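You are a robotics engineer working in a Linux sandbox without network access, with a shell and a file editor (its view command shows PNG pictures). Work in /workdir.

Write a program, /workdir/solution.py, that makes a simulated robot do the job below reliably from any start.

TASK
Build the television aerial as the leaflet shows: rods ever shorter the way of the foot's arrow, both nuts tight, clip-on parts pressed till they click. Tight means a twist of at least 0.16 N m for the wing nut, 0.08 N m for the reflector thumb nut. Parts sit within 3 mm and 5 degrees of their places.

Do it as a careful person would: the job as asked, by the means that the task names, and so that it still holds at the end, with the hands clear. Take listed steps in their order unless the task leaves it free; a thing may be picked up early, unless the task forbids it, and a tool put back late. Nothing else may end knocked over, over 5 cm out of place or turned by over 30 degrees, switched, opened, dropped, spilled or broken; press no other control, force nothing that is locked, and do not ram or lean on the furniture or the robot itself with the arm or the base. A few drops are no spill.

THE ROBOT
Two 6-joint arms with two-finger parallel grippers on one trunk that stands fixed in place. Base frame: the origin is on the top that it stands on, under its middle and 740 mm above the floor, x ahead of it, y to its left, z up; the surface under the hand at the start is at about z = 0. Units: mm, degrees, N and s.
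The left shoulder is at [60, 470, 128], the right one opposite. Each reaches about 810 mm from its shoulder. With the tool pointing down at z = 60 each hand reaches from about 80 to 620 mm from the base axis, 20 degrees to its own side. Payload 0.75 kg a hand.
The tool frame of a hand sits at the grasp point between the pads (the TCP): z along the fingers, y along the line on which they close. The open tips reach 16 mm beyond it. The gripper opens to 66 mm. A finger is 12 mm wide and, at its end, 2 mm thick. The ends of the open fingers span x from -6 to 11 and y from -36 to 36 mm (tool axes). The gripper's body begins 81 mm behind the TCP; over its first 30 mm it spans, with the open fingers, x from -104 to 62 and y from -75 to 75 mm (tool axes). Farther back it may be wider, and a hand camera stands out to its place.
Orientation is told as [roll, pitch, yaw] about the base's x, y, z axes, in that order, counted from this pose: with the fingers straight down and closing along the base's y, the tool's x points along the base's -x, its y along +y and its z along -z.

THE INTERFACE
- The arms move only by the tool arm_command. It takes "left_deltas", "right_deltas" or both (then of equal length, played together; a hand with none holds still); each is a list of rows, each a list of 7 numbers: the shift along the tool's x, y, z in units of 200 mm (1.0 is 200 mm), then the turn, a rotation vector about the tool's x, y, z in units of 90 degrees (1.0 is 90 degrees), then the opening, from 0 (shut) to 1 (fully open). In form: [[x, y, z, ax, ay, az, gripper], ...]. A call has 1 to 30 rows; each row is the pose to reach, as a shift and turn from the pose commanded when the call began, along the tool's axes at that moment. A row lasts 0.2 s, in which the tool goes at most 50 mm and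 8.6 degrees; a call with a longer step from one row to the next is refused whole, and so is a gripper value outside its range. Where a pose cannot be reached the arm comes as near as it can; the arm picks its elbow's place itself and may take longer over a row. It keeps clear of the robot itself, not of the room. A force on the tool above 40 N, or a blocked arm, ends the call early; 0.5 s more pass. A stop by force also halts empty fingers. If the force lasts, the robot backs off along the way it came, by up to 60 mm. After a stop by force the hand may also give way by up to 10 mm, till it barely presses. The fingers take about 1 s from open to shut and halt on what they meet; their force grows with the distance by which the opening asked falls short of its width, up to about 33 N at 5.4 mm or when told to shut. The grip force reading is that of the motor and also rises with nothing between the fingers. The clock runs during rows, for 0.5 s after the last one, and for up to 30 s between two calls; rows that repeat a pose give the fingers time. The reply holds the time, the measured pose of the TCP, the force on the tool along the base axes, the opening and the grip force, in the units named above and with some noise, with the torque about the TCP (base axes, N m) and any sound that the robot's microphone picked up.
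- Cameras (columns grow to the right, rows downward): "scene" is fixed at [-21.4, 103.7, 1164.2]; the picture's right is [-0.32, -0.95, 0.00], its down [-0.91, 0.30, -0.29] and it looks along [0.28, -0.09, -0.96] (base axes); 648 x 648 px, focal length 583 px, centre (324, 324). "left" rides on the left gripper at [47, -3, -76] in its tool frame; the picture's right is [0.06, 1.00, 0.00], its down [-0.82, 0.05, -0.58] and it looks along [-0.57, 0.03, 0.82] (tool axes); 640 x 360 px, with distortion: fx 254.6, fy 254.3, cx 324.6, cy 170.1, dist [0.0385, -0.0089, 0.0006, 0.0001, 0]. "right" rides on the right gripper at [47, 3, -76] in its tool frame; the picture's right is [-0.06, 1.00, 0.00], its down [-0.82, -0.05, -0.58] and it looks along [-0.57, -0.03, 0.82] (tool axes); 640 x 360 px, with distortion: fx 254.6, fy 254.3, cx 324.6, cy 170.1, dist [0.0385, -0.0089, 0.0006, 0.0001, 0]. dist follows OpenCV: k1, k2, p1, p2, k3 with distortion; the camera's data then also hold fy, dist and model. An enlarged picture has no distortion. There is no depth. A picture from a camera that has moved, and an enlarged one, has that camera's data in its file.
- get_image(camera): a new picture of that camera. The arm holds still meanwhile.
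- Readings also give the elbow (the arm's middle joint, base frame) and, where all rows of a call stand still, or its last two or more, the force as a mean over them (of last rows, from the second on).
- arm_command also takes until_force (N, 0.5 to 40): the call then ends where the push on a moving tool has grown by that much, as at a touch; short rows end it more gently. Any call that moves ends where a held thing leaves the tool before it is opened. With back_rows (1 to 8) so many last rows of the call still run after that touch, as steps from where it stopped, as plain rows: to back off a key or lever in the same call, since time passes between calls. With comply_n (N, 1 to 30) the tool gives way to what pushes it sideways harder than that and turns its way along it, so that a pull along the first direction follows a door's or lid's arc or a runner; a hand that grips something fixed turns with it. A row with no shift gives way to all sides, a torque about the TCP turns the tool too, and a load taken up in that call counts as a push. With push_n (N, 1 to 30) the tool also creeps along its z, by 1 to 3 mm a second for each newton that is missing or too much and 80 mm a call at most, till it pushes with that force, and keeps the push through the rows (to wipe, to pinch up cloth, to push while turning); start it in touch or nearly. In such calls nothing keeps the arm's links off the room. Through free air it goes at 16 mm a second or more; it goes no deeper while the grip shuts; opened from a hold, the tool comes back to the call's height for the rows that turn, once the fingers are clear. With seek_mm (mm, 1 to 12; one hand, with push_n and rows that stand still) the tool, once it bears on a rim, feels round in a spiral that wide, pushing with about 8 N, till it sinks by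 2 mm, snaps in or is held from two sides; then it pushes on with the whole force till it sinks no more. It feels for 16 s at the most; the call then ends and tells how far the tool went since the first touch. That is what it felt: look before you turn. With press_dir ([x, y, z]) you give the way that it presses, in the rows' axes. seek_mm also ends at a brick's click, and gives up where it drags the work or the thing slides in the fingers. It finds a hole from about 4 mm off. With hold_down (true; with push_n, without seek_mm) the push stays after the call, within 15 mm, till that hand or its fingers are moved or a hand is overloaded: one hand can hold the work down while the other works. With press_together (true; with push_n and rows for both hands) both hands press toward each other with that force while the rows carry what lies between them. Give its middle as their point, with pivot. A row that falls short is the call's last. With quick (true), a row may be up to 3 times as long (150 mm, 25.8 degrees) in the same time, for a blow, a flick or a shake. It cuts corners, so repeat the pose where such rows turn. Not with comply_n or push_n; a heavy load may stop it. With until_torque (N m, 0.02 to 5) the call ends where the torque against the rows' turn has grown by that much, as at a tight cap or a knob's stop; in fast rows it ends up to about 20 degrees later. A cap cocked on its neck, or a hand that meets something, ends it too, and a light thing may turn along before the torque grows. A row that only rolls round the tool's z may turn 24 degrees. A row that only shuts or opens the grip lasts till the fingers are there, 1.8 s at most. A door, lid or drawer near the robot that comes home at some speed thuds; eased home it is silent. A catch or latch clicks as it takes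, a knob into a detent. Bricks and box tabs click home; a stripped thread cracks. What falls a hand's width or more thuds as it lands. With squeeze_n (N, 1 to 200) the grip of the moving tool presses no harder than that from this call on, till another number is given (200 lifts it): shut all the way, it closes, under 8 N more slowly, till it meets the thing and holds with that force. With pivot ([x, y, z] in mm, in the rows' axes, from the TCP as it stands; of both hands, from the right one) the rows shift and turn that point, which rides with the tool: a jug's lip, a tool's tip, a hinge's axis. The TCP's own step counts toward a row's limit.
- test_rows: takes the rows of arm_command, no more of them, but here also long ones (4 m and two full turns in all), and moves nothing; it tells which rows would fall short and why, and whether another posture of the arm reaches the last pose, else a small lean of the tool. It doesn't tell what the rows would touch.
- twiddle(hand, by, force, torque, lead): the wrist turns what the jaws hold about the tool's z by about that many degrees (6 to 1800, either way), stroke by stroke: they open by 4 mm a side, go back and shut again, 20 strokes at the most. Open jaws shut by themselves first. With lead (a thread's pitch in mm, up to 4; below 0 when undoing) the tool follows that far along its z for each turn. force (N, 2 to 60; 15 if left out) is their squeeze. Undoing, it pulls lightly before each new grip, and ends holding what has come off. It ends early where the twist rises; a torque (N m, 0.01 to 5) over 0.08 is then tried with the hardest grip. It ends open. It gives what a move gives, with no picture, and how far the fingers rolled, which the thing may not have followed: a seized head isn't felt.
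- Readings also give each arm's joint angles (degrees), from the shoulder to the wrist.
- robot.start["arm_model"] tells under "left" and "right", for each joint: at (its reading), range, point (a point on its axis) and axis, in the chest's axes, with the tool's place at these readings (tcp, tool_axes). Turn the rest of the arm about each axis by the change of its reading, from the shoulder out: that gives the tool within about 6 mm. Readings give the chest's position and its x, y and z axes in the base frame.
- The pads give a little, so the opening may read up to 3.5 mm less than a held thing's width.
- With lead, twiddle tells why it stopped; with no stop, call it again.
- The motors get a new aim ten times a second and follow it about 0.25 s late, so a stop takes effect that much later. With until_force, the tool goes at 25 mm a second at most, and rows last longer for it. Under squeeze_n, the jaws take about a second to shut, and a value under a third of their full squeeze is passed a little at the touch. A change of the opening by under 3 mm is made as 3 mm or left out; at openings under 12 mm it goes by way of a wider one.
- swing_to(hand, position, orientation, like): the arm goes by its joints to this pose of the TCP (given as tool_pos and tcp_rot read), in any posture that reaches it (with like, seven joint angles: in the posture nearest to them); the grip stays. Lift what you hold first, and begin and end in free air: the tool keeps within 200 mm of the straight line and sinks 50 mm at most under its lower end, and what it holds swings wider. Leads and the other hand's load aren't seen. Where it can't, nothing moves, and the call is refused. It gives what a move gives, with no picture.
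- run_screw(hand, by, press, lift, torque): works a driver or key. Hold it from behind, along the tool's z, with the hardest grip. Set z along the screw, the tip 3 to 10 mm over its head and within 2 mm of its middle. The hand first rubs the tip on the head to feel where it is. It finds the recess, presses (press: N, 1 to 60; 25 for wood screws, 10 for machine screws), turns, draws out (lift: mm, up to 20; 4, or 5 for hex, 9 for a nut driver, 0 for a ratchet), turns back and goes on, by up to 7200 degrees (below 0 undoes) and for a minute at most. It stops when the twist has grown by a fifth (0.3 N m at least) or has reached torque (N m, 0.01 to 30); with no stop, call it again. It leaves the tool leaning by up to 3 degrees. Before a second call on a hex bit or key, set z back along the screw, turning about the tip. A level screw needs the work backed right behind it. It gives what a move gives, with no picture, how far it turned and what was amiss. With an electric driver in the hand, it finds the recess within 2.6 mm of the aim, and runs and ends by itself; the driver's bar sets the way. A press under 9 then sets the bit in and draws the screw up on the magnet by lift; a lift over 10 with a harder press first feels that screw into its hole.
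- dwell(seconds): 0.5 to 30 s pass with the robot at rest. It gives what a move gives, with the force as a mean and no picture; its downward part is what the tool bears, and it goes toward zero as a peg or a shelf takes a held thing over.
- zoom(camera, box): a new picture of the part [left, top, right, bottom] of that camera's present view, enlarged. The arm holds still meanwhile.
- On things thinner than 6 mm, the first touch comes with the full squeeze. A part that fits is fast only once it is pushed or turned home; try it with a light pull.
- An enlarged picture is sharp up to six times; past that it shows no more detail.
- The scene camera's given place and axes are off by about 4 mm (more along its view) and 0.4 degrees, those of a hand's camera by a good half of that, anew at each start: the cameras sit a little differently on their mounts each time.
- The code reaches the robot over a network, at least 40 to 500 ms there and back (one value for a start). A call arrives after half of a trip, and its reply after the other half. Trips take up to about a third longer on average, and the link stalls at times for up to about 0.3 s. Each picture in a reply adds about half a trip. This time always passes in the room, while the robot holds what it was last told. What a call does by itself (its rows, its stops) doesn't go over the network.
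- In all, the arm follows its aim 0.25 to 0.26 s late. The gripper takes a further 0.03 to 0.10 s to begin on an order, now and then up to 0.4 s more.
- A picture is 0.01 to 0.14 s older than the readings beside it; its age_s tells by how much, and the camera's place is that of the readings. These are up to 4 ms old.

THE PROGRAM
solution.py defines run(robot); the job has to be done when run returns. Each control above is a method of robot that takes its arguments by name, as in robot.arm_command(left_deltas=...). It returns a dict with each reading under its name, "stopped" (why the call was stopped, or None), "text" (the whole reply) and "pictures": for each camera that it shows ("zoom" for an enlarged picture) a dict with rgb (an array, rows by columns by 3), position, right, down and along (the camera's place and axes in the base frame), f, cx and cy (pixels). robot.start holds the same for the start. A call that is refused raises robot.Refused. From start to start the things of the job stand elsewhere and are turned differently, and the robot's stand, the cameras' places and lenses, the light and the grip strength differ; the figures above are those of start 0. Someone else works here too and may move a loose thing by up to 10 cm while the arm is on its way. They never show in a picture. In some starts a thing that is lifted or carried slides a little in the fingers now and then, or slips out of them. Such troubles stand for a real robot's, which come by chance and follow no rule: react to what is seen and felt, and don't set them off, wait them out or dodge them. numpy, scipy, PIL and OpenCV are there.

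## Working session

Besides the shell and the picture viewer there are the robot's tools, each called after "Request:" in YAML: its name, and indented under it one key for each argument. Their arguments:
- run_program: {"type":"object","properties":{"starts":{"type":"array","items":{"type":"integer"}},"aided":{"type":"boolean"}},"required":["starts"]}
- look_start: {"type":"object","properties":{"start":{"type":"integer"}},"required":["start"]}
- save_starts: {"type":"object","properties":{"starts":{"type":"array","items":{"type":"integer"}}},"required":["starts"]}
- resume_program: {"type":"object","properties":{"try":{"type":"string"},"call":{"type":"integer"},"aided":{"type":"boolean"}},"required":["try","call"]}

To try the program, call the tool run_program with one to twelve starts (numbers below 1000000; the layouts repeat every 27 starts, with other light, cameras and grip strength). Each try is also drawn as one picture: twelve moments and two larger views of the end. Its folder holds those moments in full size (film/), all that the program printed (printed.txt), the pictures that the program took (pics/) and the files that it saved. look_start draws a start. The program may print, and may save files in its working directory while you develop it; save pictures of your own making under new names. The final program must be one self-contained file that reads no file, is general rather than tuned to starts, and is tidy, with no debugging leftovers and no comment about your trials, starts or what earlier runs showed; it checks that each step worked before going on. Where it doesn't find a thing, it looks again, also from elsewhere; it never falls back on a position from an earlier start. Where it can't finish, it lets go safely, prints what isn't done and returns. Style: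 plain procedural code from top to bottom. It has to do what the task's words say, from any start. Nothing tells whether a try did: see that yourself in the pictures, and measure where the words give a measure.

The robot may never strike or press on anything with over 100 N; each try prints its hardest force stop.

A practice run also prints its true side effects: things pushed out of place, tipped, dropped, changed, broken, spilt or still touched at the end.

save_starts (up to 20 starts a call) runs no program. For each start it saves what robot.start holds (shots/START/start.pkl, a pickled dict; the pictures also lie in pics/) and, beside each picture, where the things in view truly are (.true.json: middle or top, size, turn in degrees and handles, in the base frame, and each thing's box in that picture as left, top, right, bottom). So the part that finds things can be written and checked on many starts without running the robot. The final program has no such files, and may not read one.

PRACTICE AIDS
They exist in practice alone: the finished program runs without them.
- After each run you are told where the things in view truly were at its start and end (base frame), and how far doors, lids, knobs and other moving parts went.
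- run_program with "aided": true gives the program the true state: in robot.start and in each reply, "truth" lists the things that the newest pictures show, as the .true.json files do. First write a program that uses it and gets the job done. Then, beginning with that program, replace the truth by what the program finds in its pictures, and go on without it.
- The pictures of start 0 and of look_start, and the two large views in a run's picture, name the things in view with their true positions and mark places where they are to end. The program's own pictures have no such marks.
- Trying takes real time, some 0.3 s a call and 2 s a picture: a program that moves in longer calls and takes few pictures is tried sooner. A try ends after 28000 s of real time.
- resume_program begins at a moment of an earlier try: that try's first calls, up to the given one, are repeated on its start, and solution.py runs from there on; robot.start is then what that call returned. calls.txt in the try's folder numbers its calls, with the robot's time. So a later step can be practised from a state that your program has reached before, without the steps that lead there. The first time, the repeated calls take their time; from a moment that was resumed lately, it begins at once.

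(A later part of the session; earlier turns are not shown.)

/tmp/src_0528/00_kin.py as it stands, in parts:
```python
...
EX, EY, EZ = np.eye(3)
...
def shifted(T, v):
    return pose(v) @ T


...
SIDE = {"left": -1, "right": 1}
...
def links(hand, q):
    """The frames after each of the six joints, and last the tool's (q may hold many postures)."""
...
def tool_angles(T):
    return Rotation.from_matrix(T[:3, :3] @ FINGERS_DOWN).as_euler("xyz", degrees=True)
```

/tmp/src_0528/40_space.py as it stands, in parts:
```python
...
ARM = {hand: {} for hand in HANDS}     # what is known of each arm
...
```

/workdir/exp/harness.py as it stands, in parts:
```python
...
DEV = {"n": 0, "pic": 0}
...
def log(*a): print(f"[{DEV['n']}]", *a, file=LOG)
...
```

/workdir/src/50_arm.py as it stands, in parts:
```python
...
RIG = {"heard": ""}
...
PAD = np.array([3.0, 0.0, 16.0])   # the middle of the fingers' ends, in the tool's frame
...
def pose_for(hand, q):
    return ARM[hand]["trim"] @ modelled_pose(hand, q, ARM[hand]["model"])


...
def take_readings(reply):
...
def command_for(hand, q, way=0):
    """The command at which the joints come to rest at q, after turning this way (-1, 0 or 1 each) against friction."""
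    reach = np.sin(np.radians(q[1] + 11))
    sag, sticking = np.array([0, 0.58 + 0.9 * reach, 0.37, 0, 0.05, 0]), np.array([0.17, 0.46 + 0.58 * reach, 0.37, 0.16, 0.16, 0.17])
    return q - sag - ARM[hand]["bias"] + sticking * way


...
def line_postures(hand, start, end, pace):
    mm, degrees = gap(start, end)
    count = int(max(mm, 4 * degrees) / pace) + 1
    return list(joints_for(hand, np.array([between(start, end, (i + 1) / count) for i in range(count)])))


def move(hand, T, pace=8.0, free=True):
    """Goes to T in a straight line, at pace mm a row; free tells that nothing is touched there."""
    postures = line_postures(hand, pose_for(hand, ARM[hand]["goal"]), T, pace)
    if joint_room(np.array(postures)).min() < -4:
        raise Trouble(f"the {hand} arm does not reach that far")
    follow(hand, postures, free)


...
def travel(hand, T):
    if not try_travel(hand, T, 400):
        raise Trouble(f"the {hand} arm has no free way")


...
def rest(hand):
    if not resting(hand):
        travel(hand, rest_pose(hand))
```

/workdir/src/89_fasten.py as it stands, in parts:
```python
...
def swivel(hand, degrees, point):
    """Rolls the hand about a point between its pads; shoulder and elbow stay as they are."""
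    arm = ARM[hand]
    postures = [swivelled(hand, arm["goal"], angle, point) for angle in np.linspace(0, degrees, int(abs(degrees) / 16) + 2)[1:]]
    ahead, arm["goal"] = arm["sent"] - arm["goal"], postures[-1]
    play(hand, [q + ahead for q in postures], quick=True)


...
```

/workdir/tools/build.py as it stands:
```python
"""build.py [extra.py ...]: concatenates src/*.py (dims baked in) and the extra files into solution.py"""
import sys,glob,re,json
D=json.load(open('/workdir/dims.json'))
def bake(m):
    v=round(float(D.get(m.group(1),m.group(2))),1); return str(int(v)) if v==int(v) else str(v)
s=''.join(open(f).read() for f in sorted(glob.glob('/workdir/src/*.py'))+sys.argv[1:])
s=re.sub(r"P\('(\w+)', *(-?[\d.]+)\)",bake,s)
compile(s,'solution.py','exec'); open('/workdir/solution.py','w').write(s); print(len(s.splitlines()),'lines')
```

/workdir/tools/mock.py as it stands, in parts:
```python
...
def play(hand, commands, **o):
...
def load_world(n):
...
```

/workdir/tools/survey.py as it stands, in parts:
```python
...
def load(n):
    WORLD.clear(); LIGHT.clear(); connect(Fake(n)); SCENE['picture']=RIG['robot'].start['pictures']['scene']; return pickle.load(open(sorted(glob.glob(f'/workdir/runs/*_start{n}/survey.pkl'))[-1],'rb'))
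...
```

```bash
cd /workdir; sed -n 1111,1116p runs/037_start0/calls.txt | tr '\n' ';'; cat > exp/x2.py <<'E'


def build():
    rest("left"); rest("right")
    for hand, q0 in (("right", np.array([60., 38, 45, 0, 75, 0])), ("left", np.array([-50., 25, 65, 0, 90, 90]))):
        arm = ARM[hand]; arm["bias"] = np.zeros(6)
        if pose_for(hand, q0)[1, 3] * SIDE[hand] > 470: q0[0] *= -1
        log("PROBE pose", pose_for(hand, q0)[:3, 3])
        travel(hand, pose_for(hand, q0))
        q0 = arm["goal"].copy(); arm["bias"] = np.zeros(6)
        def probe(label):
            qs = []
            for s in (1, -1, 1, -1):
                play(hand, [command_for(hand, q0 + s * 2)] * 4 + [command_for(hand, q0)] * 6); qs.append(arm["q"] - q0)
            arm["goal"] = q0
            log("PROBE", label, np.mean(qs, 0), pose_for(hand, q0 + np.mean(qs, 0))[:3, 3] - pose_for(hand, q0)[:3, 3])
        def sync():
            q = command_for(hand, q0); T = links(hand, q)[-1]
            take_readings(RIG["robot"].swing_to(hand=hand, position=T[:3, 3].tolist(), like=np.insert(q, 2, 0).tolist(), orientation=tool_angles(T).tolist()))
            arm.update(sent=q)
        probe("as is"); sync(); probe("synced")
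        T0 = pose_for(hand, q0)
        for _ in range(12):
            move(hand, shifted(T0, 8 * EZ), 3.0, False); move(hand, T0, 1.5, False)
        probe("small moves"); sync(); probe("synced")
        for _ in range(40): play(hand, [arm["sent"]])
        probe("still"); sync(); probe("synced")
        way = -np.sign(q0[5] + 1) * SIDE[hand]
        for _ in range(6):
            for _ in range(3): swivel(hand, 45 * way, PAD - 4 * EZ)
            swivel(hand, -135 * way, PAD - 4 * EZ)
        probe("swivelled"); sync(); probe("synced")
        rest(hand)
    raise KeyboardInterrupt
E
python tools/build.py exp/harness.py exp/x2.py; sed -n 1,125p src/00_kin.py | grep -n "SIDE\|JOINT_RANGE\|def " | head -30; cd tools; python - <<'E'
from mock import *
load_world(0)
for h,q in (("right",[60., 38, 45, 0, 75, 0]),("left",[-50., 25, 65, 0, 90, 90])):
    print(links(h,np.array(q))[-1].round(2)[:3])
E
```

```text
1111 1758.8 s zoom;1112 1765.7 s arm_command;1113 1767.3 s arm_command;1114 1770.3 s arm_command;1115 1773.3 s arm_command;1116 1774.1 s swing_to;2676 lines
13:def unit(v):
18:def rot(axis, degrees):
22:def rotvec(R):
26:def pose(p=(0, 0, 0), R=None):
34:def inv(T):
38:def apply(T, points):
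42:def shifted(T, v):
46:def frame(p, y, z):
53:def gap(A, B):
59:def between(A, B, t):
68:SIDE = {"left": -1, "right": 1}
71:JOINT_RANGE = np.array([[-120, 130], [-70, 68], [22, 165], [-110, 110], [8, 123], [-171, 171]], float)
75:def joint_turn(axis, degrees):
86:def links(hand, q):
88:    s, q = SIDE[hand], np.asarray(q, float)
97:def posture(hand, T):
111:    return np.stack([SIDE[hand] * q1, q2, q3, SIDE[hand] * q4, q5, SIDE[hand] * q6], -1)
114:def joint_room(q):
116:    return np.minimum(q - JOINT_RANGE[:, 0], JOINT_RANGE[:, 1] - q).min(-1)
119:def tool_pose(position, angles):
123:def tool_angles(T):
[[ -0.46  -0.87   0.19 362.29]
 [ -0.8    0.5    0.32  53.59]
 [ -0.37   0.    -0.93 178.57]]
[[  0.77  -0.64   0.   369.29]
 [ -0.64  -0.77   0.   838.59]
 [ -0.    -0.    -1.   174.54]]
```

```bash
cd /workdir; sed -i 's/\[60., 38, 45, 0, 75, 0\]/[60., 33, 43, 0, 80, 0]/; s/\[-50., 25, 65, 0, 90, 90\]/[57., 25, 55, 0, 98, 90]/; /if pose_for(hand, q0)\[1, 3\]/d' exp/x2.py; python tools/build.py exp/harness.py exp/x2.py; cd tools; python - <<'E'
from mock import *
load_world(0)
for h,q in (("right",[60., 33, 43, 0, 80, 0]),("left",[57., 25, 55, 0, 98, 90])):
    print(links(h,np.array(q))[-1].round(2)[:3,3])
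E
```

```text
2675 lines
[353.03  37.55 236.77]
[323.38  64.44 226.75]
```

Request:
resume_program:
  try: "034_start0"
  call: 1111

```text
start 0: the program ran to its end; ended at 2225 s after 257 calls; force stops 0; side effects: none; picture: runs/038_start0/film.png
truly, at the start (base frame, mm): aerial boom middle [103.0, -77.0, 12.0], turned -95.0 degrees; boom clamp middle [158.0, -344.0, 10.0], turned 174.0 degrees; reflector grid middle [411.0, 456.0, 58.0], turned 97.0 degrees; balun board middle [400.0, 285.0, 24.0], turned -90.0 degrees; aerial mast middle [151.0, 312.0, 15.0], turned 7.0 degrees; wing nut middle [229.0, -373.0, 15.0], turned 19.0 degrees; red aerial rod middle [385.0, -330.0, 21.0], turned -90.0 degrees; orange aerial rod middle [385.0, -225.0, 21.0], turned -90.0 degrees; yellow aerial rod middle [385.0, -400.0, 21.0], turned -90.0 degrees; green aerial rod middle [385.0, -295.0, 21.0], turned -90.0 degrees; blue aerial rod middle [385.0, -365.0, 21.0], turned -90.0 degrees; white aerial rod middle [385.0, -260.0, 21.0], turned -90.0 degrees; reflector thumb nut middle [177.0, -306.0, 15.0], turned -132.0 degrees; dipole loop middle [360.0, 350.0, 26.0], turned -90.0 degrees; grey dipole lid middle [298.0, 257.0, 13.0], turned -127.0 degrees; red dust cap middle [469.0, 307.0, 17.0], turned 77.0 degrees
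truly, at the end (base frame, mm): aerial boom middle [365.0, 30.0, 130.0], turned -90.0 degrees; boom clamp middle [365.0, 29.0, 131.0], turned 90.0 degrees; reflector grid middle [364.0, 215.0, 171.0], turned -90.0 degrees; balun board middle [365.0, 150.0, 156.0], turned 90.0 degrees; aerial mast middle [365.0, 30.0, 83.0], turned 90.0 degrees; wing nut middle [365.0, 30.0, 145.0], turned 96.0 degrees; red aerial rod middle [385.0, -330.0, 21.0], turned -90.0 degrees; orange aerial rod middle [385.0, -225.0, 21.0], turned -90.0 degrees; yellow aerial rod middle [385.0, -400.0, 21.0], turned -90.0 degrees; green aerial rod middle [385.0, -295.0, 21.0], turned -90.0 degrees; blue aerial rod middle [385.0, -365.0, 21.0], turned -90.0 degrees; white aerial rod middle [385.0, -260.0, 21.0], turned -90.0 degrees; reflector thumb nut middle [364.0, 200.0, 143.0], turned -11.0 degrees; dipole loop middle [364.0, 150.0, 139.0], turned 90.0 degrees; grey dipole lid middle [364.0, 150.0, 155.0], turned -90.0 degrees; red dust cap middle [469.0, 307.0, 17.0], turned 77.0 degrees
given up after lid
calls 1368 cpu 3
```

```bash
cd /workdir; grep -v checkpoint runs/038_start0/log.txt
```

```text
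[1114] PROBE pose [347.65  40.09 244.06]
[1120] PROBE as is [ 0.59  0.52 -0.97 -0.15  0.7   0.2 ] [-4.49  3.31 -0.04]
[1125] PROBE synced [ 0.13  0.35 -0.56 -0.17  0.43  0.24] [-0.52  0.72 -0.6 ]
[1153] PROBE small moves [ 0.13 -0.12  0.66 -0.17 -0.32  0.25] [-0.94 -0.01 -2.66]
[1158] PROBE synced [-0.14  0.11 -0.1   0.06  0.19 -0.13] [ 0.95 -0.78 -0.75]
[1202] PROBE still [-0.08 -0.03 -0.05  0.08  0.28 -0.06] [ 0.05 -1.01  0.21]
[1207] PROBE synced [-0.04  0.35 -0.63 -0.01  0.43 -0.08] [ 0.62  0.22 -0.09]
[1235] PROBE swivelled [ 0.02 -0.05  0.26  0.03  0.04  0.06] [-0.59 -0.47 -1.25]
[1240] PROBE synced [ 0.    0.7  -1.23 -0.17  0.7  -0.04] [ 1.2   0.96 -0.22]
[1242] PROBE pose [327.3   65.13 227.52]
[1247] PROBE as is [ 0.08 -0.7   1.5  -0.01 -0.83  0.2 ] [-1.73  1.57 -1.99]
[1252] PROBE synced [ 0.01  0.5  -0.82  0.    0.34 -0.05] [ 0.87 -1.54  0.07]
[1280] PROBE small moves [ 0.01 -0.07  0.39  0.08 -0.22  0.02] [-0.51  0.13 -1.45]
[1285] PROBE synced [ 0.1  -0.1   0.07 -0.05 -0.16  0.11] [-0.42 -0.53  0.55]
[1329] PROBE still [-0.01 -0.02  0.09 -0.07 -0.07 -0.1 ] [ 0.25  0.2  -0.28]
[1334] PROBE synced [-0.26 -0.    0.21 -0.04 -0.21 -0.24] [ 2.04  1.11 -1.09]
[1362] PROBE swivelled [-0.01  0.19 -0.36  0.02  0.07  0.11] [ 0.56 -0.85  0.3 ]
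[1367] PROBE synced [ 0.07  0.08  0.08  0.05 -0.13  0.15] [-0.42 -0.74 -1.09]
[1368] cpu 3
```

```bash
cd /workdir; awk '$1>=362 && $1<=407 {printf "%d:%.1f ", $1, $2-p} {p=$2}' runs/034_start1/calls.txt; echo; tail -1 runs/034_start1/calls.txt; grep -c . runs/034_start1/calls.txt; python - <<'E'
import pickle,numpy as np
np.set_printoptions(precision=2,suppress=True)
d=pickle.load(open('runs/034_start1/ck_fail2.pkl','rb'))
for h,a in d['arm'].items(): print(h,a['q'],a['goal'],a['model'])
E
cp runs/034_start1/film/07_816s.png /tmp/a.png
```

```text
362:2.7 363:1.1 364:1.7 365:1.2 366:1.3 367:1.3 368:1.2 369:1.5 370:2.7 371:1.0 372:1.7 373:1.2 374:1.3 375:1.3 376:1.3 377:1.5 378:2.7 379:1.1 380:1.5 381:1.5 382:1.6 383:1.3 384:1.3 385:1.2 386:1.3 387:1.5 388:2.6 389:1.1 390:1.7 391:1.3 392:1.3 393:1.3 394:1.2 395:1.5 396:2.7 397:1.0 398:1.5 399:1.4 400:1.5 401:1.5 402:1.5 403:1.3 404:1.3 405:1.6 406:3.3 407:0.2 
888 1646.6 s zoom
888
left [ 56.14  42.5   29.81  -1.98 108.42   0.72] [ 56.06  43.61  28.04  -2.08 109.29   0.81] [-1.07 -0.35 -0.08  2.53  0.45 -2.49 -0.14  0.    0.11  6.09  5.66 -0.04
 -0.02  0.15 -0.03  0.26 -0.55  0.54 -0.25 -0.14  0.02]
right [ 56.17  -7.28 118.2    7.87  23.49 -12.89] [ 56.31  -7.27 117.99   7.42  23.64 -12.22] [ 0.33 -0.25  0.16 -0.38 -2.15 -0.14  0.04 -0.01 -0.07  2.91  5.08  0.2
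 -0.18  0.1   0.04  0.13  0.11 -0.29  0.21  0.02 -0.  ]
```

View /workdir/runs/034_start1/o0311.jpg

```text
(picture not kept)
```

```bash
cd /workdir; cat > exp/x2.py <<'E'


_take = take_readings
def take_readings(reply):
    DEV["raw"] = reply; return _take(reply)
def build():
    rest("left"); rest("right")
    hand, q0 = "right", np.array([60., 38, 33, 0, 85, 0])
    arm = ARM[hand]; arm["bias"] = np.zeros(6)
    travel(hand, pose_for(hand, q0))
    q0 = arm["goal"].copy(); arm["bias"] = np.zeros(6); T0 = pose_for(hand, q0)
    def sync():
        q = command_for(hand, q0); T = links(hand, q)[-1]
        take_readings(RIG["robot"].swing_to(hand=hand, position=T[:3, 3].tolist(), like=np.insert(q, 2, 0).tolist(), orientation=tool_angles(T).tolist()))
        arm.update(sent=q)
    def series(label, f, n=12):
        out = []
        for _ in range(n):
            f(); out.append([*(arm["q"] - q0)[[1, 2, 4]], DEV["raw"][hand + "_joint angles"][5] - q0[4], arm["T"][2, 3] - T0[2, 3]])
        log("SERIES", label, "\n" + str(np.array(out).T))
    c = command_for(hand, q0)
    series("still", lambda: play(hand, [c] * 2), 8)
    series("sync", sync, 8)
    series("wiggle wrist", lambda: play(hand, [c + np.eye(6)[4] * a for a in (2, -2, 1, -0.5, 0, 0)]))
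    def updown(mm, n):
        play(hand, [command_for(hand, q) for q in line_postures(hand, T0, shifted(T0, mm * EZ), abs(mm) / n)])
        play(hand, [command_for(hand, q) for q in line_postures(hand, shifted(T0, mm * EZ), T0, abs(mm) / n)] + [c] * 2)
    series("up 8 two calls", lambda: updown(8, 4))
    sync()
    series("down 8 two calls", lambda: updown(-8, 4))
    sync()
    series("up 8 one call", lambda: play(hand, [command_for(hand, q) for q in line_postures(hand, T0, shifted(T0, 8 * EZ), 2)] + [c] * 4))
    sync()
    series("moves", lambda: (move(hand, shifted(T0, 8 * EZ), 3.0, False), move(hand, T0, 1.5, False)))
    raise KeyboardInterrupt
E
python tools/build.py exp/harness.py exp/x2.py; cd tools; python - <<'E'
from mock import *
load_world(0)
print(links("right",np.array([60., 38, 33, 0, 85, 0]))[-1].round(2)[:3,3])
E
```

```text
2677 lines
[358.45  46.93 242.41]
```

Request:
resume_program:
  try: "034_start0"
  call: 1111

```text
start 0: the program ran to its end; ended at 1985 s after 120 calls; force stops 0; side effects: none; picture: runs/039_start0/film.png
truly, at the start (base frame, mm): aerial boom middle [103.0, -77.0, 12.0], turned -95.0 degrees; boom clamp middle [158.0, -344.0, 10.0], turned 174.0 degrees; reflector grid middle [411.0, 456.0, 58.0], turned 97.0 degrees; balun board middle [400.0, 285.0, 24.0], turned -90.0 degrees; aerial mast middle [151.0, 312.0, 15.0], turned 7.0 degrees; wing nut middle [229.0, -373.0, 15.0], turned 19.0 degrees; red aerial rod middle [385.0, -330.0, 21.0], turned -90.0 degrees; orange aerial rod middle [385.0, -225.0, 21.0], turned -90.0 degrees; yellow aerial rod middle [385.0, -400.0, 21.0], turned -90.0 degrees; green aerial rod middle [385.0, -295.0, 21.0], turned -90.0 degrees; blue aerial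 rod middle [385.0, -365.0, 21.0], turned -90.0 degrees; white aerial rod middle [385.0, -260.0, 21.0], turned -90.0 degrees; reflector thumb nut middle [177.0, -306.0, 15.0], turned -132.0 degrees; dipole loop middle [360.0, 350.0, 26.0], turned -90.0 degrees; grey dipole lid middle [298.0, 257.0, 13.0], turned -127.0 degrees; red dust cap middle [469.0, 307.0, 17.0], turned 77.0 degrees
truly, at the end (base frame, mm): aerial boom middle [365.0, 30.0, 130.0], turned -90.0 degrees; boom clamp middle [365.0, 29.0, 131.0], turned 90.0 degrees; reflector grid middle [364.0, 215.0, 171.0], turned -90.0 degrees; balun board middle [365.0, 150.0, 156.0], turned 90.0 degrees; aerial mast middle [365.0, 30.0, 83.0], turned 90.0 degrees; wing nut middle [365.0, 30.0, 145.0], turned 96.0 degrees; red aerial rod middle [385.0, -330.0, 21.0], turned -90.0 degrees; orange aerial rod middle [385.0, -225.0, 21.0], turned -90.0 degrees; yellow aerial rod middle [385.0, -400.0, 21.0], turned -90.0 degrees; green aerial rod middle [385.0, -295.0, 21.0], turned -90.0 degrees; blue aerial rod middle [385.0, -365.0, 21.0], turned -90.0 degrees; white aerial rod middle [385.0, -260.0, 21.0], turned -90.0 degrees; reflector thumb nut middle [364.0, 200.0, 143.0], turned -11.0 degrees; dipole loop middle [364.0, 150.0, 139.0], turned 90.0 degrees; grey dipole lid middle [364.0, 150.0, 155.0], turned -90.0 degrees; red dust cap middle [469.0, 307.0, 17.0], turned 77.0 degrees
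given up after lid
calls 1231 cpu 2
```

```bash
cd /workdir; grep -v checkpoint runs/039_start0/log.txt
```

```text
[1124] SERIES still 
[[ 1.29  1.25  1.23  1.26  1.19  1.21  1.19  1.17]
 [-3.12 -3.02 -2.96 -3.01 -2.86 -2.91 -2.85 -2.82]
 [ 1.63  1.57  1.53  1.55  1.48  1.5   1.46  1.44]
 [ 1.7   1.7   1.6   1.6   1.6   1.6   1.6   1.6 ]
 [ 4.03  3.93  3.83  3.83  3.73  3.73  3.63  3.61]]
[1132] SERIES sync 
[[ 0.94  0.9   0.94  0.73  0.72  0.73  0.72  0.74]
 [-0.46 -0.3  -0.4  -0.03 -0.05 -0.12 -0.14 -0.19]
 [ 0.32  0.3   0.37  0.09  0.12  0.19  0.22  0.26]
 [ 0.5   0.3   0.3   0.3   0.3   0.3   0.3   0.3 ]
 [-7.38 -7.98 -7.78 -7.67 -7.47 -7.17 -6.97 -6.87]]
[1144] SERIES wiggle wrist 
[[ 0.4   0.27 -0.1   0.08  0.14  0.24  0.13  0.   -0.08 -0.01 -0.05 -0.16]
 [ 0.3   0.44  1.58  0.36  0.07  0.26  0.53  0.23  0.8   0.71  1.13  0.86]
 [-0.1  -0.21 -1.08 -0.24 -0.12 -0.3  -0.46 -0.44 -0.62 -0.39 -0.68 -0.6 ]
 [-0.2  -0.2  -0.8  -0.1  -0.1  -0.4  -0.5  -0.3  -0.5  -0.3  -0.7  -0.5 ]
 [-5.96 -5.37 -7.55 -2.83 -1.82 -3.71 -4.11 -0.87 -3.42 -3.82 -5.73 -2.99]]
[1168] SERIES up 8 two calls 
[[ 0.17  0.5   0.45  0.48  0.54  0.26  0.38  0.43  0.43  0.38  0.5   0.61]
 [-0.11 -0.01  0.08 -0.03 -0.35  0.54 -0.42  0.29  0.2   0.15  0.15 -0.55]
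 [ 0.14  0.11  0.07  0.15  0.21 -0.3   0.24 -0.02 -0.03 -0.03 -0.05  0.44]
 [ 0.2   0.1   0.    0.2   0.2  -0.1   0.4   0.   -0.1   0.    0.1   0.4 ]
 [-1.35 -5.39 -5.4  -5.1  -3.77 -5.79 -1.66 -6.41 -5.8  -4.99 -6.2  -3.59]]
[1193] SERIES down 8 two calls 
[[-0.37 -0.36 -0.38 -0.43 -0.44 -0.54 -0.51 -0.44 -0.5  -0.46 -0.71 -0.54]
 [ 0.66  0.39  0.44  0.5   0.76  0.77  1.03  0.66  0.08  0.14  1.24  0.07]
 [-0.2  -0.13 -0.16 -0.18 -0.32 -0.33 -0.41 -0.22  0.02  0.02 -0.54  0.07]
 [-0.2  -0.1  -0.1  -0.1  -0.3  -0.3  -0.5  -0.3   0.1  -0.1  -0.4   0.  ]
 [-0.16  1.47  1.37  1.48  0.17  1.18 -0.64  0.67  4.71  3.9   0.16  5.11]]
[1206] SERIES up 8 one call 
[[-0.24 -0.17  0.09  0.04  0.14 -0.04  0.28  0.32  0.36  0.33  0.28  0.4 ]
 [-0.22  0.13 -0.16  0.15 -0.14  0.6  -0.77 -0.4   0.35 -0.23  0.29 -0.67]
 [ 0.16 -0.07 -0.03 -0.09  0.1  -0.36  0.49  0.28 -0.21  0.1  -0.07  0.47]
 [ 0.1   0.    0.2   0.1   0.1  -0.2   0.6   0.3  -0.3   0.   -0.2   0.5 ]
 [ 3.7   0.99  0.09 -1.23 -0.73 -2.94  1.28 -1.24 -5.76 -2.13 -4.76 -0.63]]
[1231] SERIES moves 
[[ 0.21 -0.57  0.7  -0.56  0.16 -0.38  0.28  0.21  0.47 -0.57  0.29 -0.05]
 [ 0.02  1.84 -0.49  1.19  0.56  0.13 -0.34 -0.17 -0.45  0.89 -0.31 -0.26]
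 [-0.13 -1.07  0.2  -0.83 -0.32  0.25  0.26 -0.05  0.38 -0.32  0.32  0.3 ]
 [-0.1  -0.9   0.3  -0.6  -0.4   0.3   0.1   0.    0.3  -0.2   0.3   0.2 ]
 [-2.09 -4.31 -4.45 -0.59 -4.85  2.78 -1.1  -1.11 -2.67  0.66 -1.55  1.69]]
[1231] cpu 2
```

```bash
cd /workdir; sed -n 95,223p src/30_vision.py; cat src/40_space.py
```

```text
        gx, gy = cv2.Sobel(image, cv2.CV_32F, 1, 0), cv2.Sobel(image, cv2.CV_32F, 0, 1)
        c, s = (gx * gx - gy * gy).sum(2) / level ** 2, 2 * (gx * gy).sum(2) / level ** 2
        power = np.hypot(c, s) + 1e-9
        strength = power / (power + (2.5 * view["faint"] * shrink ** 0.5) ** 2)
        strength *= power / cv2.dilate(power, np.ones((3, 3)))
        maps = []
        for angle in np.arange(8) * np.pi / 4:
            response = strength * np.maximum((c * float(np.cos(angle)) + s * float(np.sin(angle))) / power, 0) ** 2
            near = np.maximum(response, 0.8 * cv2.dilate(response, np.ones((3, 3))))
            maps.append(np.maximum(near, 0.45 * cv2.dilate(response, np.ones((5, 5)))))
        view["edges", shrink] = np.array(maps, np.float32)
    return view["edges", shrink]


def slide_scores(maps, layers, pixels, reach, size):
    """The mean of the maps under the pixels, for every shift of up to reach pixels."""
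    total = np.zeros((2 * reach + 1, 2 * reach + 1), np.float32)
    width, height = map(int, size)
    for layer, (u, v) in zip(layers.tolist(), np.round(pixels).astype(int).tolist()):
        u0, v0, u1, v1 = max(u - reach, 0), max(v - reach, 0), min(u + reach + 1, width), min(v + reach + 1, height)
        if u1 > u0 and v1 > v0:
            total[v0 - v + reach:v1 - v + reach, u0 - u + reach:u1 - u + reach] += maps[layer][v0:v1, u0:u1]
    return total / max(len(pixels), 1)


def directions(normals):
    return np.round(np.arctan2(normals[:, 1], normals[:, 0]) * 8 / np.pi).astype(int) % 8


def best_shift(view, pixels, normals, reach):
    """The shift of up to reach pixels that lays the samples on edges best."""
    shrink = 2 if reach < 40 else 3 if reach < 90 else 4
    small = int(reach / shrink) + 1
    maps = edge_maps(view, shrink)
    scores = slide_scores(maps, directions(normals), (pixels + 0.5) / shrink - 0.5, small, maps.shape[:0:-1])
    steps = np.arange(-small, small + 1)
    scores -= 0.06 * np.hypot(*np.meshgrid(steps, steps)) / small
    v, u = np.unravel_index(np.argmax(scores), scores.shape)
    return np.array([steps[u], steps[v]]) * shrink


def cross_matrix(v):
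    return np.array([[0, -v[2], v[1]], [v[2], 0, -v[0]], [-v[1], v[0], 0]])


def tie(a, b, mm, degrees, relative=None):
    """What is known beforehand: b stays at its pose relative to a (or to the room) within so much."""
    if relative is None:
        relative = b["T"].copy() if a is None else inv(a["T"]) @ b["T"]
    return a, b, relative, 1 / np.concatenate([np.broadcast_to(mm, 3), np.radians(np.broadcast_to(degrees, 3))])


def solve_poses(matches, ties, free, blur):
    """One Gauss-Newton step on the free poses; edges count by how near they are, on the scale blur."""
    slot = {id(node): slice(6 * i, 6 * i + 6) for i, node in enumerate(free)}
    H, g = 1e-9 * np.eye(6 * len(free)), np.zeros(6 * len(free))

    def add(terms, residual, weight):
        terms = [(slot[id(node)], J) for node, J in terms if id(node) in slot]
        for rows, J in terms:
            g[rows] += J.T @ (weight * residual)
            for columns, K in terms:
                H[rows, columns] += J.T @ (weight[:, None] * K)

    for m in matches:
        view, body, normals = m["view"], m["body"], m["normals"]
        M = inv(view["camera"]["T"]) @ body["T"]
        local = apply(M, m["points"])
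        scale = view["f"] / local[:, 2]
        miss = np.sum(project(view, local) * normals, 1)[:, None] - m["at"]
        sigma = np.hypot(0.6, 0.08 * scale)
        off = miss if m["guide"] is None else m["guide"][:, None] - m["at"]
        odds = m["strength"] * np.exp(-0.5 * (off / np.maximum(sigma, blur * m["reach"])[:, None]) ** 2)
        residual = np.sum(odds * miss, 1) / (odds.sum(1) + 1e-9)
        m.update(guide=None, weight=odds.sum(1) / (odds.sum(1) + 0.15), residual=residual, sigma=sigma)
        G = scale[:, None] * np.column_stack([normals, -np.sum(normals * local[:, :2], 1) / local[:, 2]])
        B = G @ M[:3, :3]
        weight = m["weight"] / (9 * np.maximum(sigma, 0.5 * blur * m["reach"]) ** 2)
        add([(body, np.hstack([B, np.cross(m["points"], B)])), (view["camera"], np.hstack([-G, np.cross(G, local)]))],
            residual, weight)
        m["terms"] = (B, G, local, weight)
    for a, b, relative, stiffness in ties:
        error = inv(relative if a is None else a["T"] @ relative) @ b["T"]
        back = inv(relative)
        R = back[:3, :3]
        lever = np.block([[R, cross_matrix(back[:3, 3]) @ R], [np.zeros((3, 3)), R]])
        add([(b, np.eye(6)), (a, -lever)], np.concatenate([error[:3, 3], rotvec(error)]), stiffness ** 2)
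    step = -np.linalg.solve(H, g)
    for node in free:
        d = step[slot[id(node)]]
        node["T"] = node["T"] @ pose(d[:3], cv2.Rodrigues(d[3:])[0])
    return H


def outlines(views, bodies, others, most, search):
    """Each body's outline in each view, slid by up to search mm onto the edges there; a "group" slides as one."""
    for view in views:
        groups = {}
        for body in bodies:
            line = outline(view, body, others, most)
            if len(line[0]) >= 8:
                groups.setdefault(body.get("group", id(body)), []).append((body, *line))
        for group in groups.values():
            pixels, normals, depths = (np.concatenate([line[k] for line in group]) for k in (2, 3, 4))
            shift = best_shift(view, pixels, normals, search * view["f"] / np.median(depths)) if search else 0
            for body, index, pixels, normals, _ in group:
                yield view, body, index, pixels + shift, normals


def fit(views, bodies, free, ties, others=(), search=0.0, rounds=(10, 5, 3), most=300):
    """Moves the free bodies and cameras till the bodies' edges lie on the pictures' edges.

    Notes in each body which share of its edges was "matched", out of how many "seen"."""
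    others = list(others) + [b for b in bodies if not any(b is o for o in others)]
    for turn, reach in enumerate(rounds):
        matches = []
        for view, body, index, pixels, normals in outlines(views, bodies, others, most, search * (turn == 0)):
            offsets, strength = edges_across(view, pixels, normals, reach)
            guide = np.sum(pixels * normals, 1)
            matches.append({"view": view, "body": body, "points": body["shape"]["points"][index], "index": index,
                            "normals": normals, "at": guide[:, None] + offsets, "strength": strength,
                            "guide": guide, "reach": reach})
        for blur in (0.5, 0.4, 0.3, 0.2):
            information = solve_poses(matches, ties, free, blur)
    for body in bodies:
        weights = np.concatenate([m["weight"] for m in matches if m["body"] is body] + [[]])
        body["seen"], body["matched"] = len(weights), np.mean(weights > 0.5) if len(weights) else 0.0
    return information, matches



# ---------------------------------------------------------------- the room, and what would touch what

WORLD = {}                             # name -> body, for all that stands on the bench
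ARM = {hand: {} for hand in HANDS}     # what is known of each arm
FINGERS = {s: make_shape(finger_pieces(s, FINGER_HULL)) for s in (1, -1)}
FINGERS_SEEN = {s: make_shape(finger_pieces(s, FINGER_AS_SEEN)) for s in (1, -1)}
FINGERTIPS = {s: make_shape(finger_pieces(s, FINGER_AS_SEEN[:2])) for s in (1, -1)}
PALM = make_shape([block(46, 152, (-108, -70), "black"), block((20, 57), 26, (-88, -66), "black"),
                   block((-105, -20), 54, (-132, -90), "black"), post(0, -235, -105, 76, "black", sides=8)], 5.0)
TURNING_PALM = make_shape([post(0, -135, -66, 215, "black", sides=12), post(0, -235, -135, 76, "black", sides=8)], 8.0)
UPPER_LINK = make_shape([tube((0, 0, 60), (0, 0, 300), 84, "black", sides=8),
                         tube((-20, 0, 300), (100, 0, 300), 100, "black", sides=8)], 15.0)
LOWER_LINK = make_shape([tube((0, 0, 0), (0, 0, 215), 70, "black", sides=8)], 10.0)
ARM_BASE = make_shape([post(0, 0, 14, 220, "black", sides=8), post(0, 14, 80, 144, "black", sides=8),
                       post(0, 80, 165, 130, "black", sides=8), block((-195, -60), 105, (0, 78), "black")], 5.0)
TRUNK = make_shape([post(0, 0, 55, 115, "black", sides=8), tube((0, 0, 30), (-150, 0, 760), 70, "black", sides=8)], 10.0)
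WALLS = make_shape([block((-900, -835), (-700, 500), (0, 900), "white"), block(1800, (440, 500), (0, 900), "white")], 100.0)


def body_at(T, shape, **more):
    return {"T": T, "shape": shape, **more}


def robot_stands():
    stands = {hand: small_pose(ARM[hand]["model"][9:15]) for hand in HANDS}
    return [body_at(stands["left"], TRUNK)] + [body_at(T @ pose(SHOULDER[hand] * [1, 1, 0]), ARM_BASE) for hand, T in stands.items()]


def fixtures():
    """What stands in the way besides the things on the bench."""
    return robot_stands() + ([body_at(WORLD["board"]["T"], WALLS)] if "board" in WORLD else [])


def finger_bodies(T, width, shapes=FINGERS):
    return [body_at(T @ pose(EY * s * width / 2), shape) for s, shape in shapes.items()]


def link_bodies(hand, q):
    model = ARM[hand]["model"]
    stand, frames = small_pose(model[9:15]), links(hand, q + joint_errors(model, q))
    return [body_at(stand @ frames[1], UPPER_LINK), body_at(stand @ frames[2], LOWER_LINK)]


def arm_bodies(hand):
    """The arm as it stands now, without what it holds."""
    arm = ARM[hand]
    return finger_bodies(arm["T"], arm["width"]) + [body_at(arm["T"], PALM)] + link_bodies(hand, arm["q"])


def standing(*but):
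    """The things on the bench that no hand holds, but for the named ones."""
    held = [arm["held"] for arm in ARM.values()]
    return [body for name, body in WORLD.items() if name not in but and name not in held]


def middle(body):
    return apply(body["T"], body["shape"]["centre"])


def lowest(body):
    return (body["shape"]["corners"] @ body["T"][2, :3]).min() + body["T"][2, 3]


def clearance(movers, obstacles, enough):
    """The least gap between the two lists of bodies (below zero: overlap), told up to enough."""
    least = enough
    if not obstacles:
        return least
    centres = np.array([middle(b) for b in obstacles])
    radii = np.array([b["shape"]["radius"] for b in obstacles])
    for mover in movers:
        apart = np.linalg.norm(centres - middle(mover), axis=1) - radii - mover["shape"]["radius"]
        for i in np.flatnonzero(apart < enough):
            for a, b in ((mover, obstacles[i]), (obstacles[i], mover)):
                shape, reach = b["shape"], max(least, 0)
                points = apply(inv(b["T"]) @ a["T"], a["shape"]["probes"])
                points = points[np.all((points > shape["low"] - reach) & (points < shape["high"] + reach), 1)]
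                if len(points):
                    least = min(least, depth_outside(shape, points).min())
    return least


def hand_fits(hand, T, width, obstacles, margin, bulk=None):
    """Whether the fingers at T keep the margin, and the rest of the arm a wider one."""
    bulk = margin + 6 if bulk is None else bulk
    q = joints_for(hand, T)
    fingers, palm, (upper, lower) = finger_bodies(T, width), body_at(T, PALM), link_bodies(hand, q)
    return (joint_room(q) > 0 and min(map(lowest, fingers)) > min(margin, 0.8) and lowest(palm) > bulk
            and clearance(fingers, obstacles, margin) >= margin and clearance([palm], obstacles, bulk) >= bulk
            and clearance([upper, lower], [b for b in obstacles if b["shape"] is not ARM_BASE], bulk) >= bulk
            and (q[4] < 60 or clearance([palm], [lower], 5) >= 5) and (q[2] < 130 or clearance([palm], [upper], 5) >= 5))
```

```bash
cd /workdir; cat src/75_survey.py; sed -n 1,94p src/30_vision.py | grep -A1 "^def "
```

```text
# ---------------------------------------------------------------- the survey: what lies where, and how the arms truly stand

REJECTED = []   # (name, place) of what looked like a part from afar, but was none


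def look_for(views, names):
    """Searches the views for the parts; those found go into the world. A view tells the "area" that it shows."""
    levels = [(view, level_view(view, *view["area"], 1.0 if view["camera"] is SCENE else 0.7)) for view in views if "area" in view]
    for name in names:
        known, spots, chosen = [body for other, body in WORLD.items() if other != name], [], []
        for view, level in levels:
            spots += [(strength, view, spot) for strength, spot in seeds(dict(level, free=free_pixels(level, known)), name, 4)]
        for _, view, spot in sorted(spots, key=lambda s: -s[0]):
            if (sum(np.linalg.norm(spot - other) < 20 for _, other in chosen) < 2
                    and not any(name == other and np.linalg.norm((spot - place)[:2]) < 25 for other, place in REJECTED)):
                chosen.append((view, spot))
        for batch in (chosen[:2], chosen[2:4], chosen[4:8]):
            body = recognise(views, name, batch, known)
            if body and body["shown"] > 0.45 and body["score"] > max(0.86, WORLD.get(name, {}).get("score", 0)):
                WORLD[name] = body
                if body["score"] > 1.05:
                    break
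    if "foot" in names and "foot" in WORLD:
        T = WORLD["foot"]["T"]
        WORLD["foot"]["T"] = pose([*T[:2, 3], 8], frame(T[:3, 3], T[:3, 1], EZ)[:3, :3])


def missing():
    return [name for name in LOOKS if name not in WORLD]


def register(view, degrees):
    """Finds the pose of a hand's camera, which may be off by so many degrees, from the known things."""
    camera, bodies, results = view["camera"], standing(), []
    start = camera["T"]
    for roll in range(-degrees, degrees + 1, 2):
        camera["T"] = start @ pose(R=rot(EZ, roll))
        outlines = [outline(view, body, bodies, 60) for body in bodies]
        pixels, normals = (np.vstack([o[k] for o in outlines]) for k in (1, 2))
        if len(pixels) < 30:
            continue
        right, down = np.degrees(best_shift(view, pixels, normals, (0.03 + 0.024 * degrees) * view["f"]) / (1.15 * view["f"]))
        camera["T"] = camera["T"] @ pose(R=rot(EY, -right) @ rot(EX, down))
        fit([view], bodies, [camera], [tie(None, camera, 2 + 2 * degrees, 1 + degrees / 2)], rounds=(14, 10, 6, 3), most=80)
        results.append((sum(b["matched"] * b["seen"] for b in bodies) / (30 + sum(b["seen"] for b in bodies)), camera["T"]))
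    share, camera["T"] = max(results, key=lambda result: result[0], default=(0, start))
    return share > 0.45


def mount_from(view):
    """Where the camera sits on its hand, going by the fingertips in its view."""
    arm, camera = ARM[view["camera"]["hand"]], view["camera"]
    tool = {"T": camera["T"] @ inv(arm["mount"])}
    tips = finger_bodies(tool["T"], arm["width"], FINGERTIPS)
    ties = [tie(None, tool, 3, 0.3)] + [tie(tool, tip, (0.01, 0.05, 0.01), 0.01) for tip in tips]
    fit([dict(view, blind=())], tips, [tool] + tips, ties, rounds=(22, 12, 6, 3))
    return inv(tool["T"]) @ camera["T"]


def fit_model(hand):
    """Fits the arm's errors to the camera poses that have been measured."""
    arm = ARM[hand]
    qs = np.array([camera["q"] for camera in arm["samples"]])
    seen = np.array([inv(camera["T"]) for camera in arm["samples"]])
    slack = np.diag([0.7] * 3 + [np.radians(0.12)] * 3) ** 2
    weights = np.array([np.linalg.inv(np.linalg.cholesky(camera["doubt"] + slack)) for camera in arm["samples"]])

    def misfit(scaled):
        errors = seen @ modelled_pose(hand, qs, scaled * MODEL_SPREAD) @ arm["mount"]
        errors = np.hstack([errors[:, :3, 3], Rotation.from_matrix(errors[:, :3, :3]).as_rotvec()])
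        return np.r_[np.einsum("nij,nj->ni", weights, errors).ravel(), scaled]

    arm["model"] = least_squares(misfit, arm["model"] / MODEL_SPREAD, loss="soft_l1", f_scale=2.0).x * MODEL_SPREAD
    update_pose(hand)


def adjust_all(views):
    """Fits all cameras and all things to all the views at once, and the arms to the cameras."""
    cameras = list({id(view["camera"]): view["camera"] for view in views if view["camera"] is not SCENE}.values())
    bodies = standing()
    ties = [tie(None, camera, 8, 2) for camera in cameras] + [tie(None, SCENE, 5, 0.5)]
    for name, body in WORLD.items():
        flat = {"board": (0.01, 0.01), "tray": (3, 1), "leaflet": (5, 1), "foot": (3, 1)}.get(name)
        ties.append(tie(None, body, (flat[0], flat[0], 0.02), (0.02, 0.02, flat[1])) if flat else rest_tie(body))
    information, _ = fit(views, bodies, cameras + [SCENE] + bodies, ties, rounds=(7, 3), most=150)
    doubts = np.linalg.inv(information)
    for i, camera in enumerate(cameras):
        camera["doubt"] = doubts[6 * i:6 * i + 6, 6 * i:6 * i + 6]
    for hand in {camera["hand"] for camera in cameras}:
        fit_model(hand)


def complete(views):
    """Brings all views into agreement, drops what they do not bear out and looks for what is missing."""
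    adjust_all(views)
    for name in LOOKS:
        if name in WORLD and WORLD[name]["matched"] < 0.62:
            del WORLD[name]
    if missing():
        look_for(views, missing())
    adjust_all(views)


def learn_from(view):
    """Uses a hand's wide view to know the arm better. Tells whether it was of use."""
    camera = view["camera"]
    arm = ARM[camera["hand"]]
    if not (len(arm["samples"]) > 1 and register(view, 2) or register(view, 4 if len(arm["samples"]) > 2 else 8)):
        return False
    camera["doubt"] = np.diag([1.5] * 3 + [np.radians(0.3)] * 3) ** 2
    arm["samples"].append(camera)
    fit_model(camera["hand"])
    return True


def scan_aims(hand):
    """Spots spread over the hand's half of the bench, first those with most known things round them."""
    board, s = WORLD["board"]["T"][:3, 3], -SIDE[hand]
    aims = [np.array([x, y, 10.0]) for x, y in ((board[0] + 25, board[1] + 70 * s), (board[0] + 50, board[1] + 300 * s),
                                                (board[0] + 40, board[1] + 430 * s), (190, 300 * s), (200, 60 * s))]
    return sorted(aims, key=lambda aim: -min(3, sum(np.linalg.norm(middle(b) - aim) < 170 for b in standing("board"))))


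def survey():
    """Finds the things on the bench and calibrates both arms."""
    picture = RIG["robot"].start["pictures"]["scene"]
    SCENE.update(picture=picture, T=camera_pose(picture))
    for hand in HANDS:
        rest(hand)
    views = [dict(scene_view(), area=(BENCH.min(0), BENCH.max(0)))]
    find_fixtures(views[0])
    look_for(views, missing())
    for hand in HANDS:
        mounts = []
        for aim in scan_aims(hand):
            if go_and_look(hand, aim):
                camera = hand_camera(hand)
                wide, close = hand_view(camera), dict(hand_view(camera, aim, 260), area=(aim - 230, aim + 230))
                mounts.append(mount_from(close))
                ARM[hand]["mount"] = mounts[np.argmin([sum(gap(a, b)[0] for b in mounts) for a in mounts])]
                wide["blind"] = close["blind"] = blind_spots(camera)
                if learn_from(wide):
                    views += [wide, close]
        rest(hand)
        if len(ARM[hand]["samples"]) < 3:
            raise Trouble(f"the {hand} camera does not see enough of the bench")
    complete(views)
def camera_pose(picture):
    axes = np.column_stack([picture["right"], picture["down"], picture["along"]])
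--
def make_view(picture, camera):
    image = cv2.GaussianBlur(np.asarray(picture["rgb"], np.float32), (0, 0), 0.8)
--
def project(view, points):
    """Pixels of points that are given in the camera's frame."""
--
def hidden(points, eye, body, grow):
    """Which of the points (room frame) the body hides from the eye."""
--
def blind(view):
    """The parts of the robot that hide things in the view; some of them ride with the camera."""
--
def outline(view, body, others=(), most=300, border=4):
    """The body's visible edge samples: their indices, pixels, normals in the picture and depths."""
--
def edges_across(view, pixels, normals, reach):
    """The four strongest edges along each normal: their offsets and strengths (0 to 1)."""
--
def edge_maps(view, shrink):
    """For eight directions, how near each pixel of the shrunk picture is to an edge with that normal."""
```

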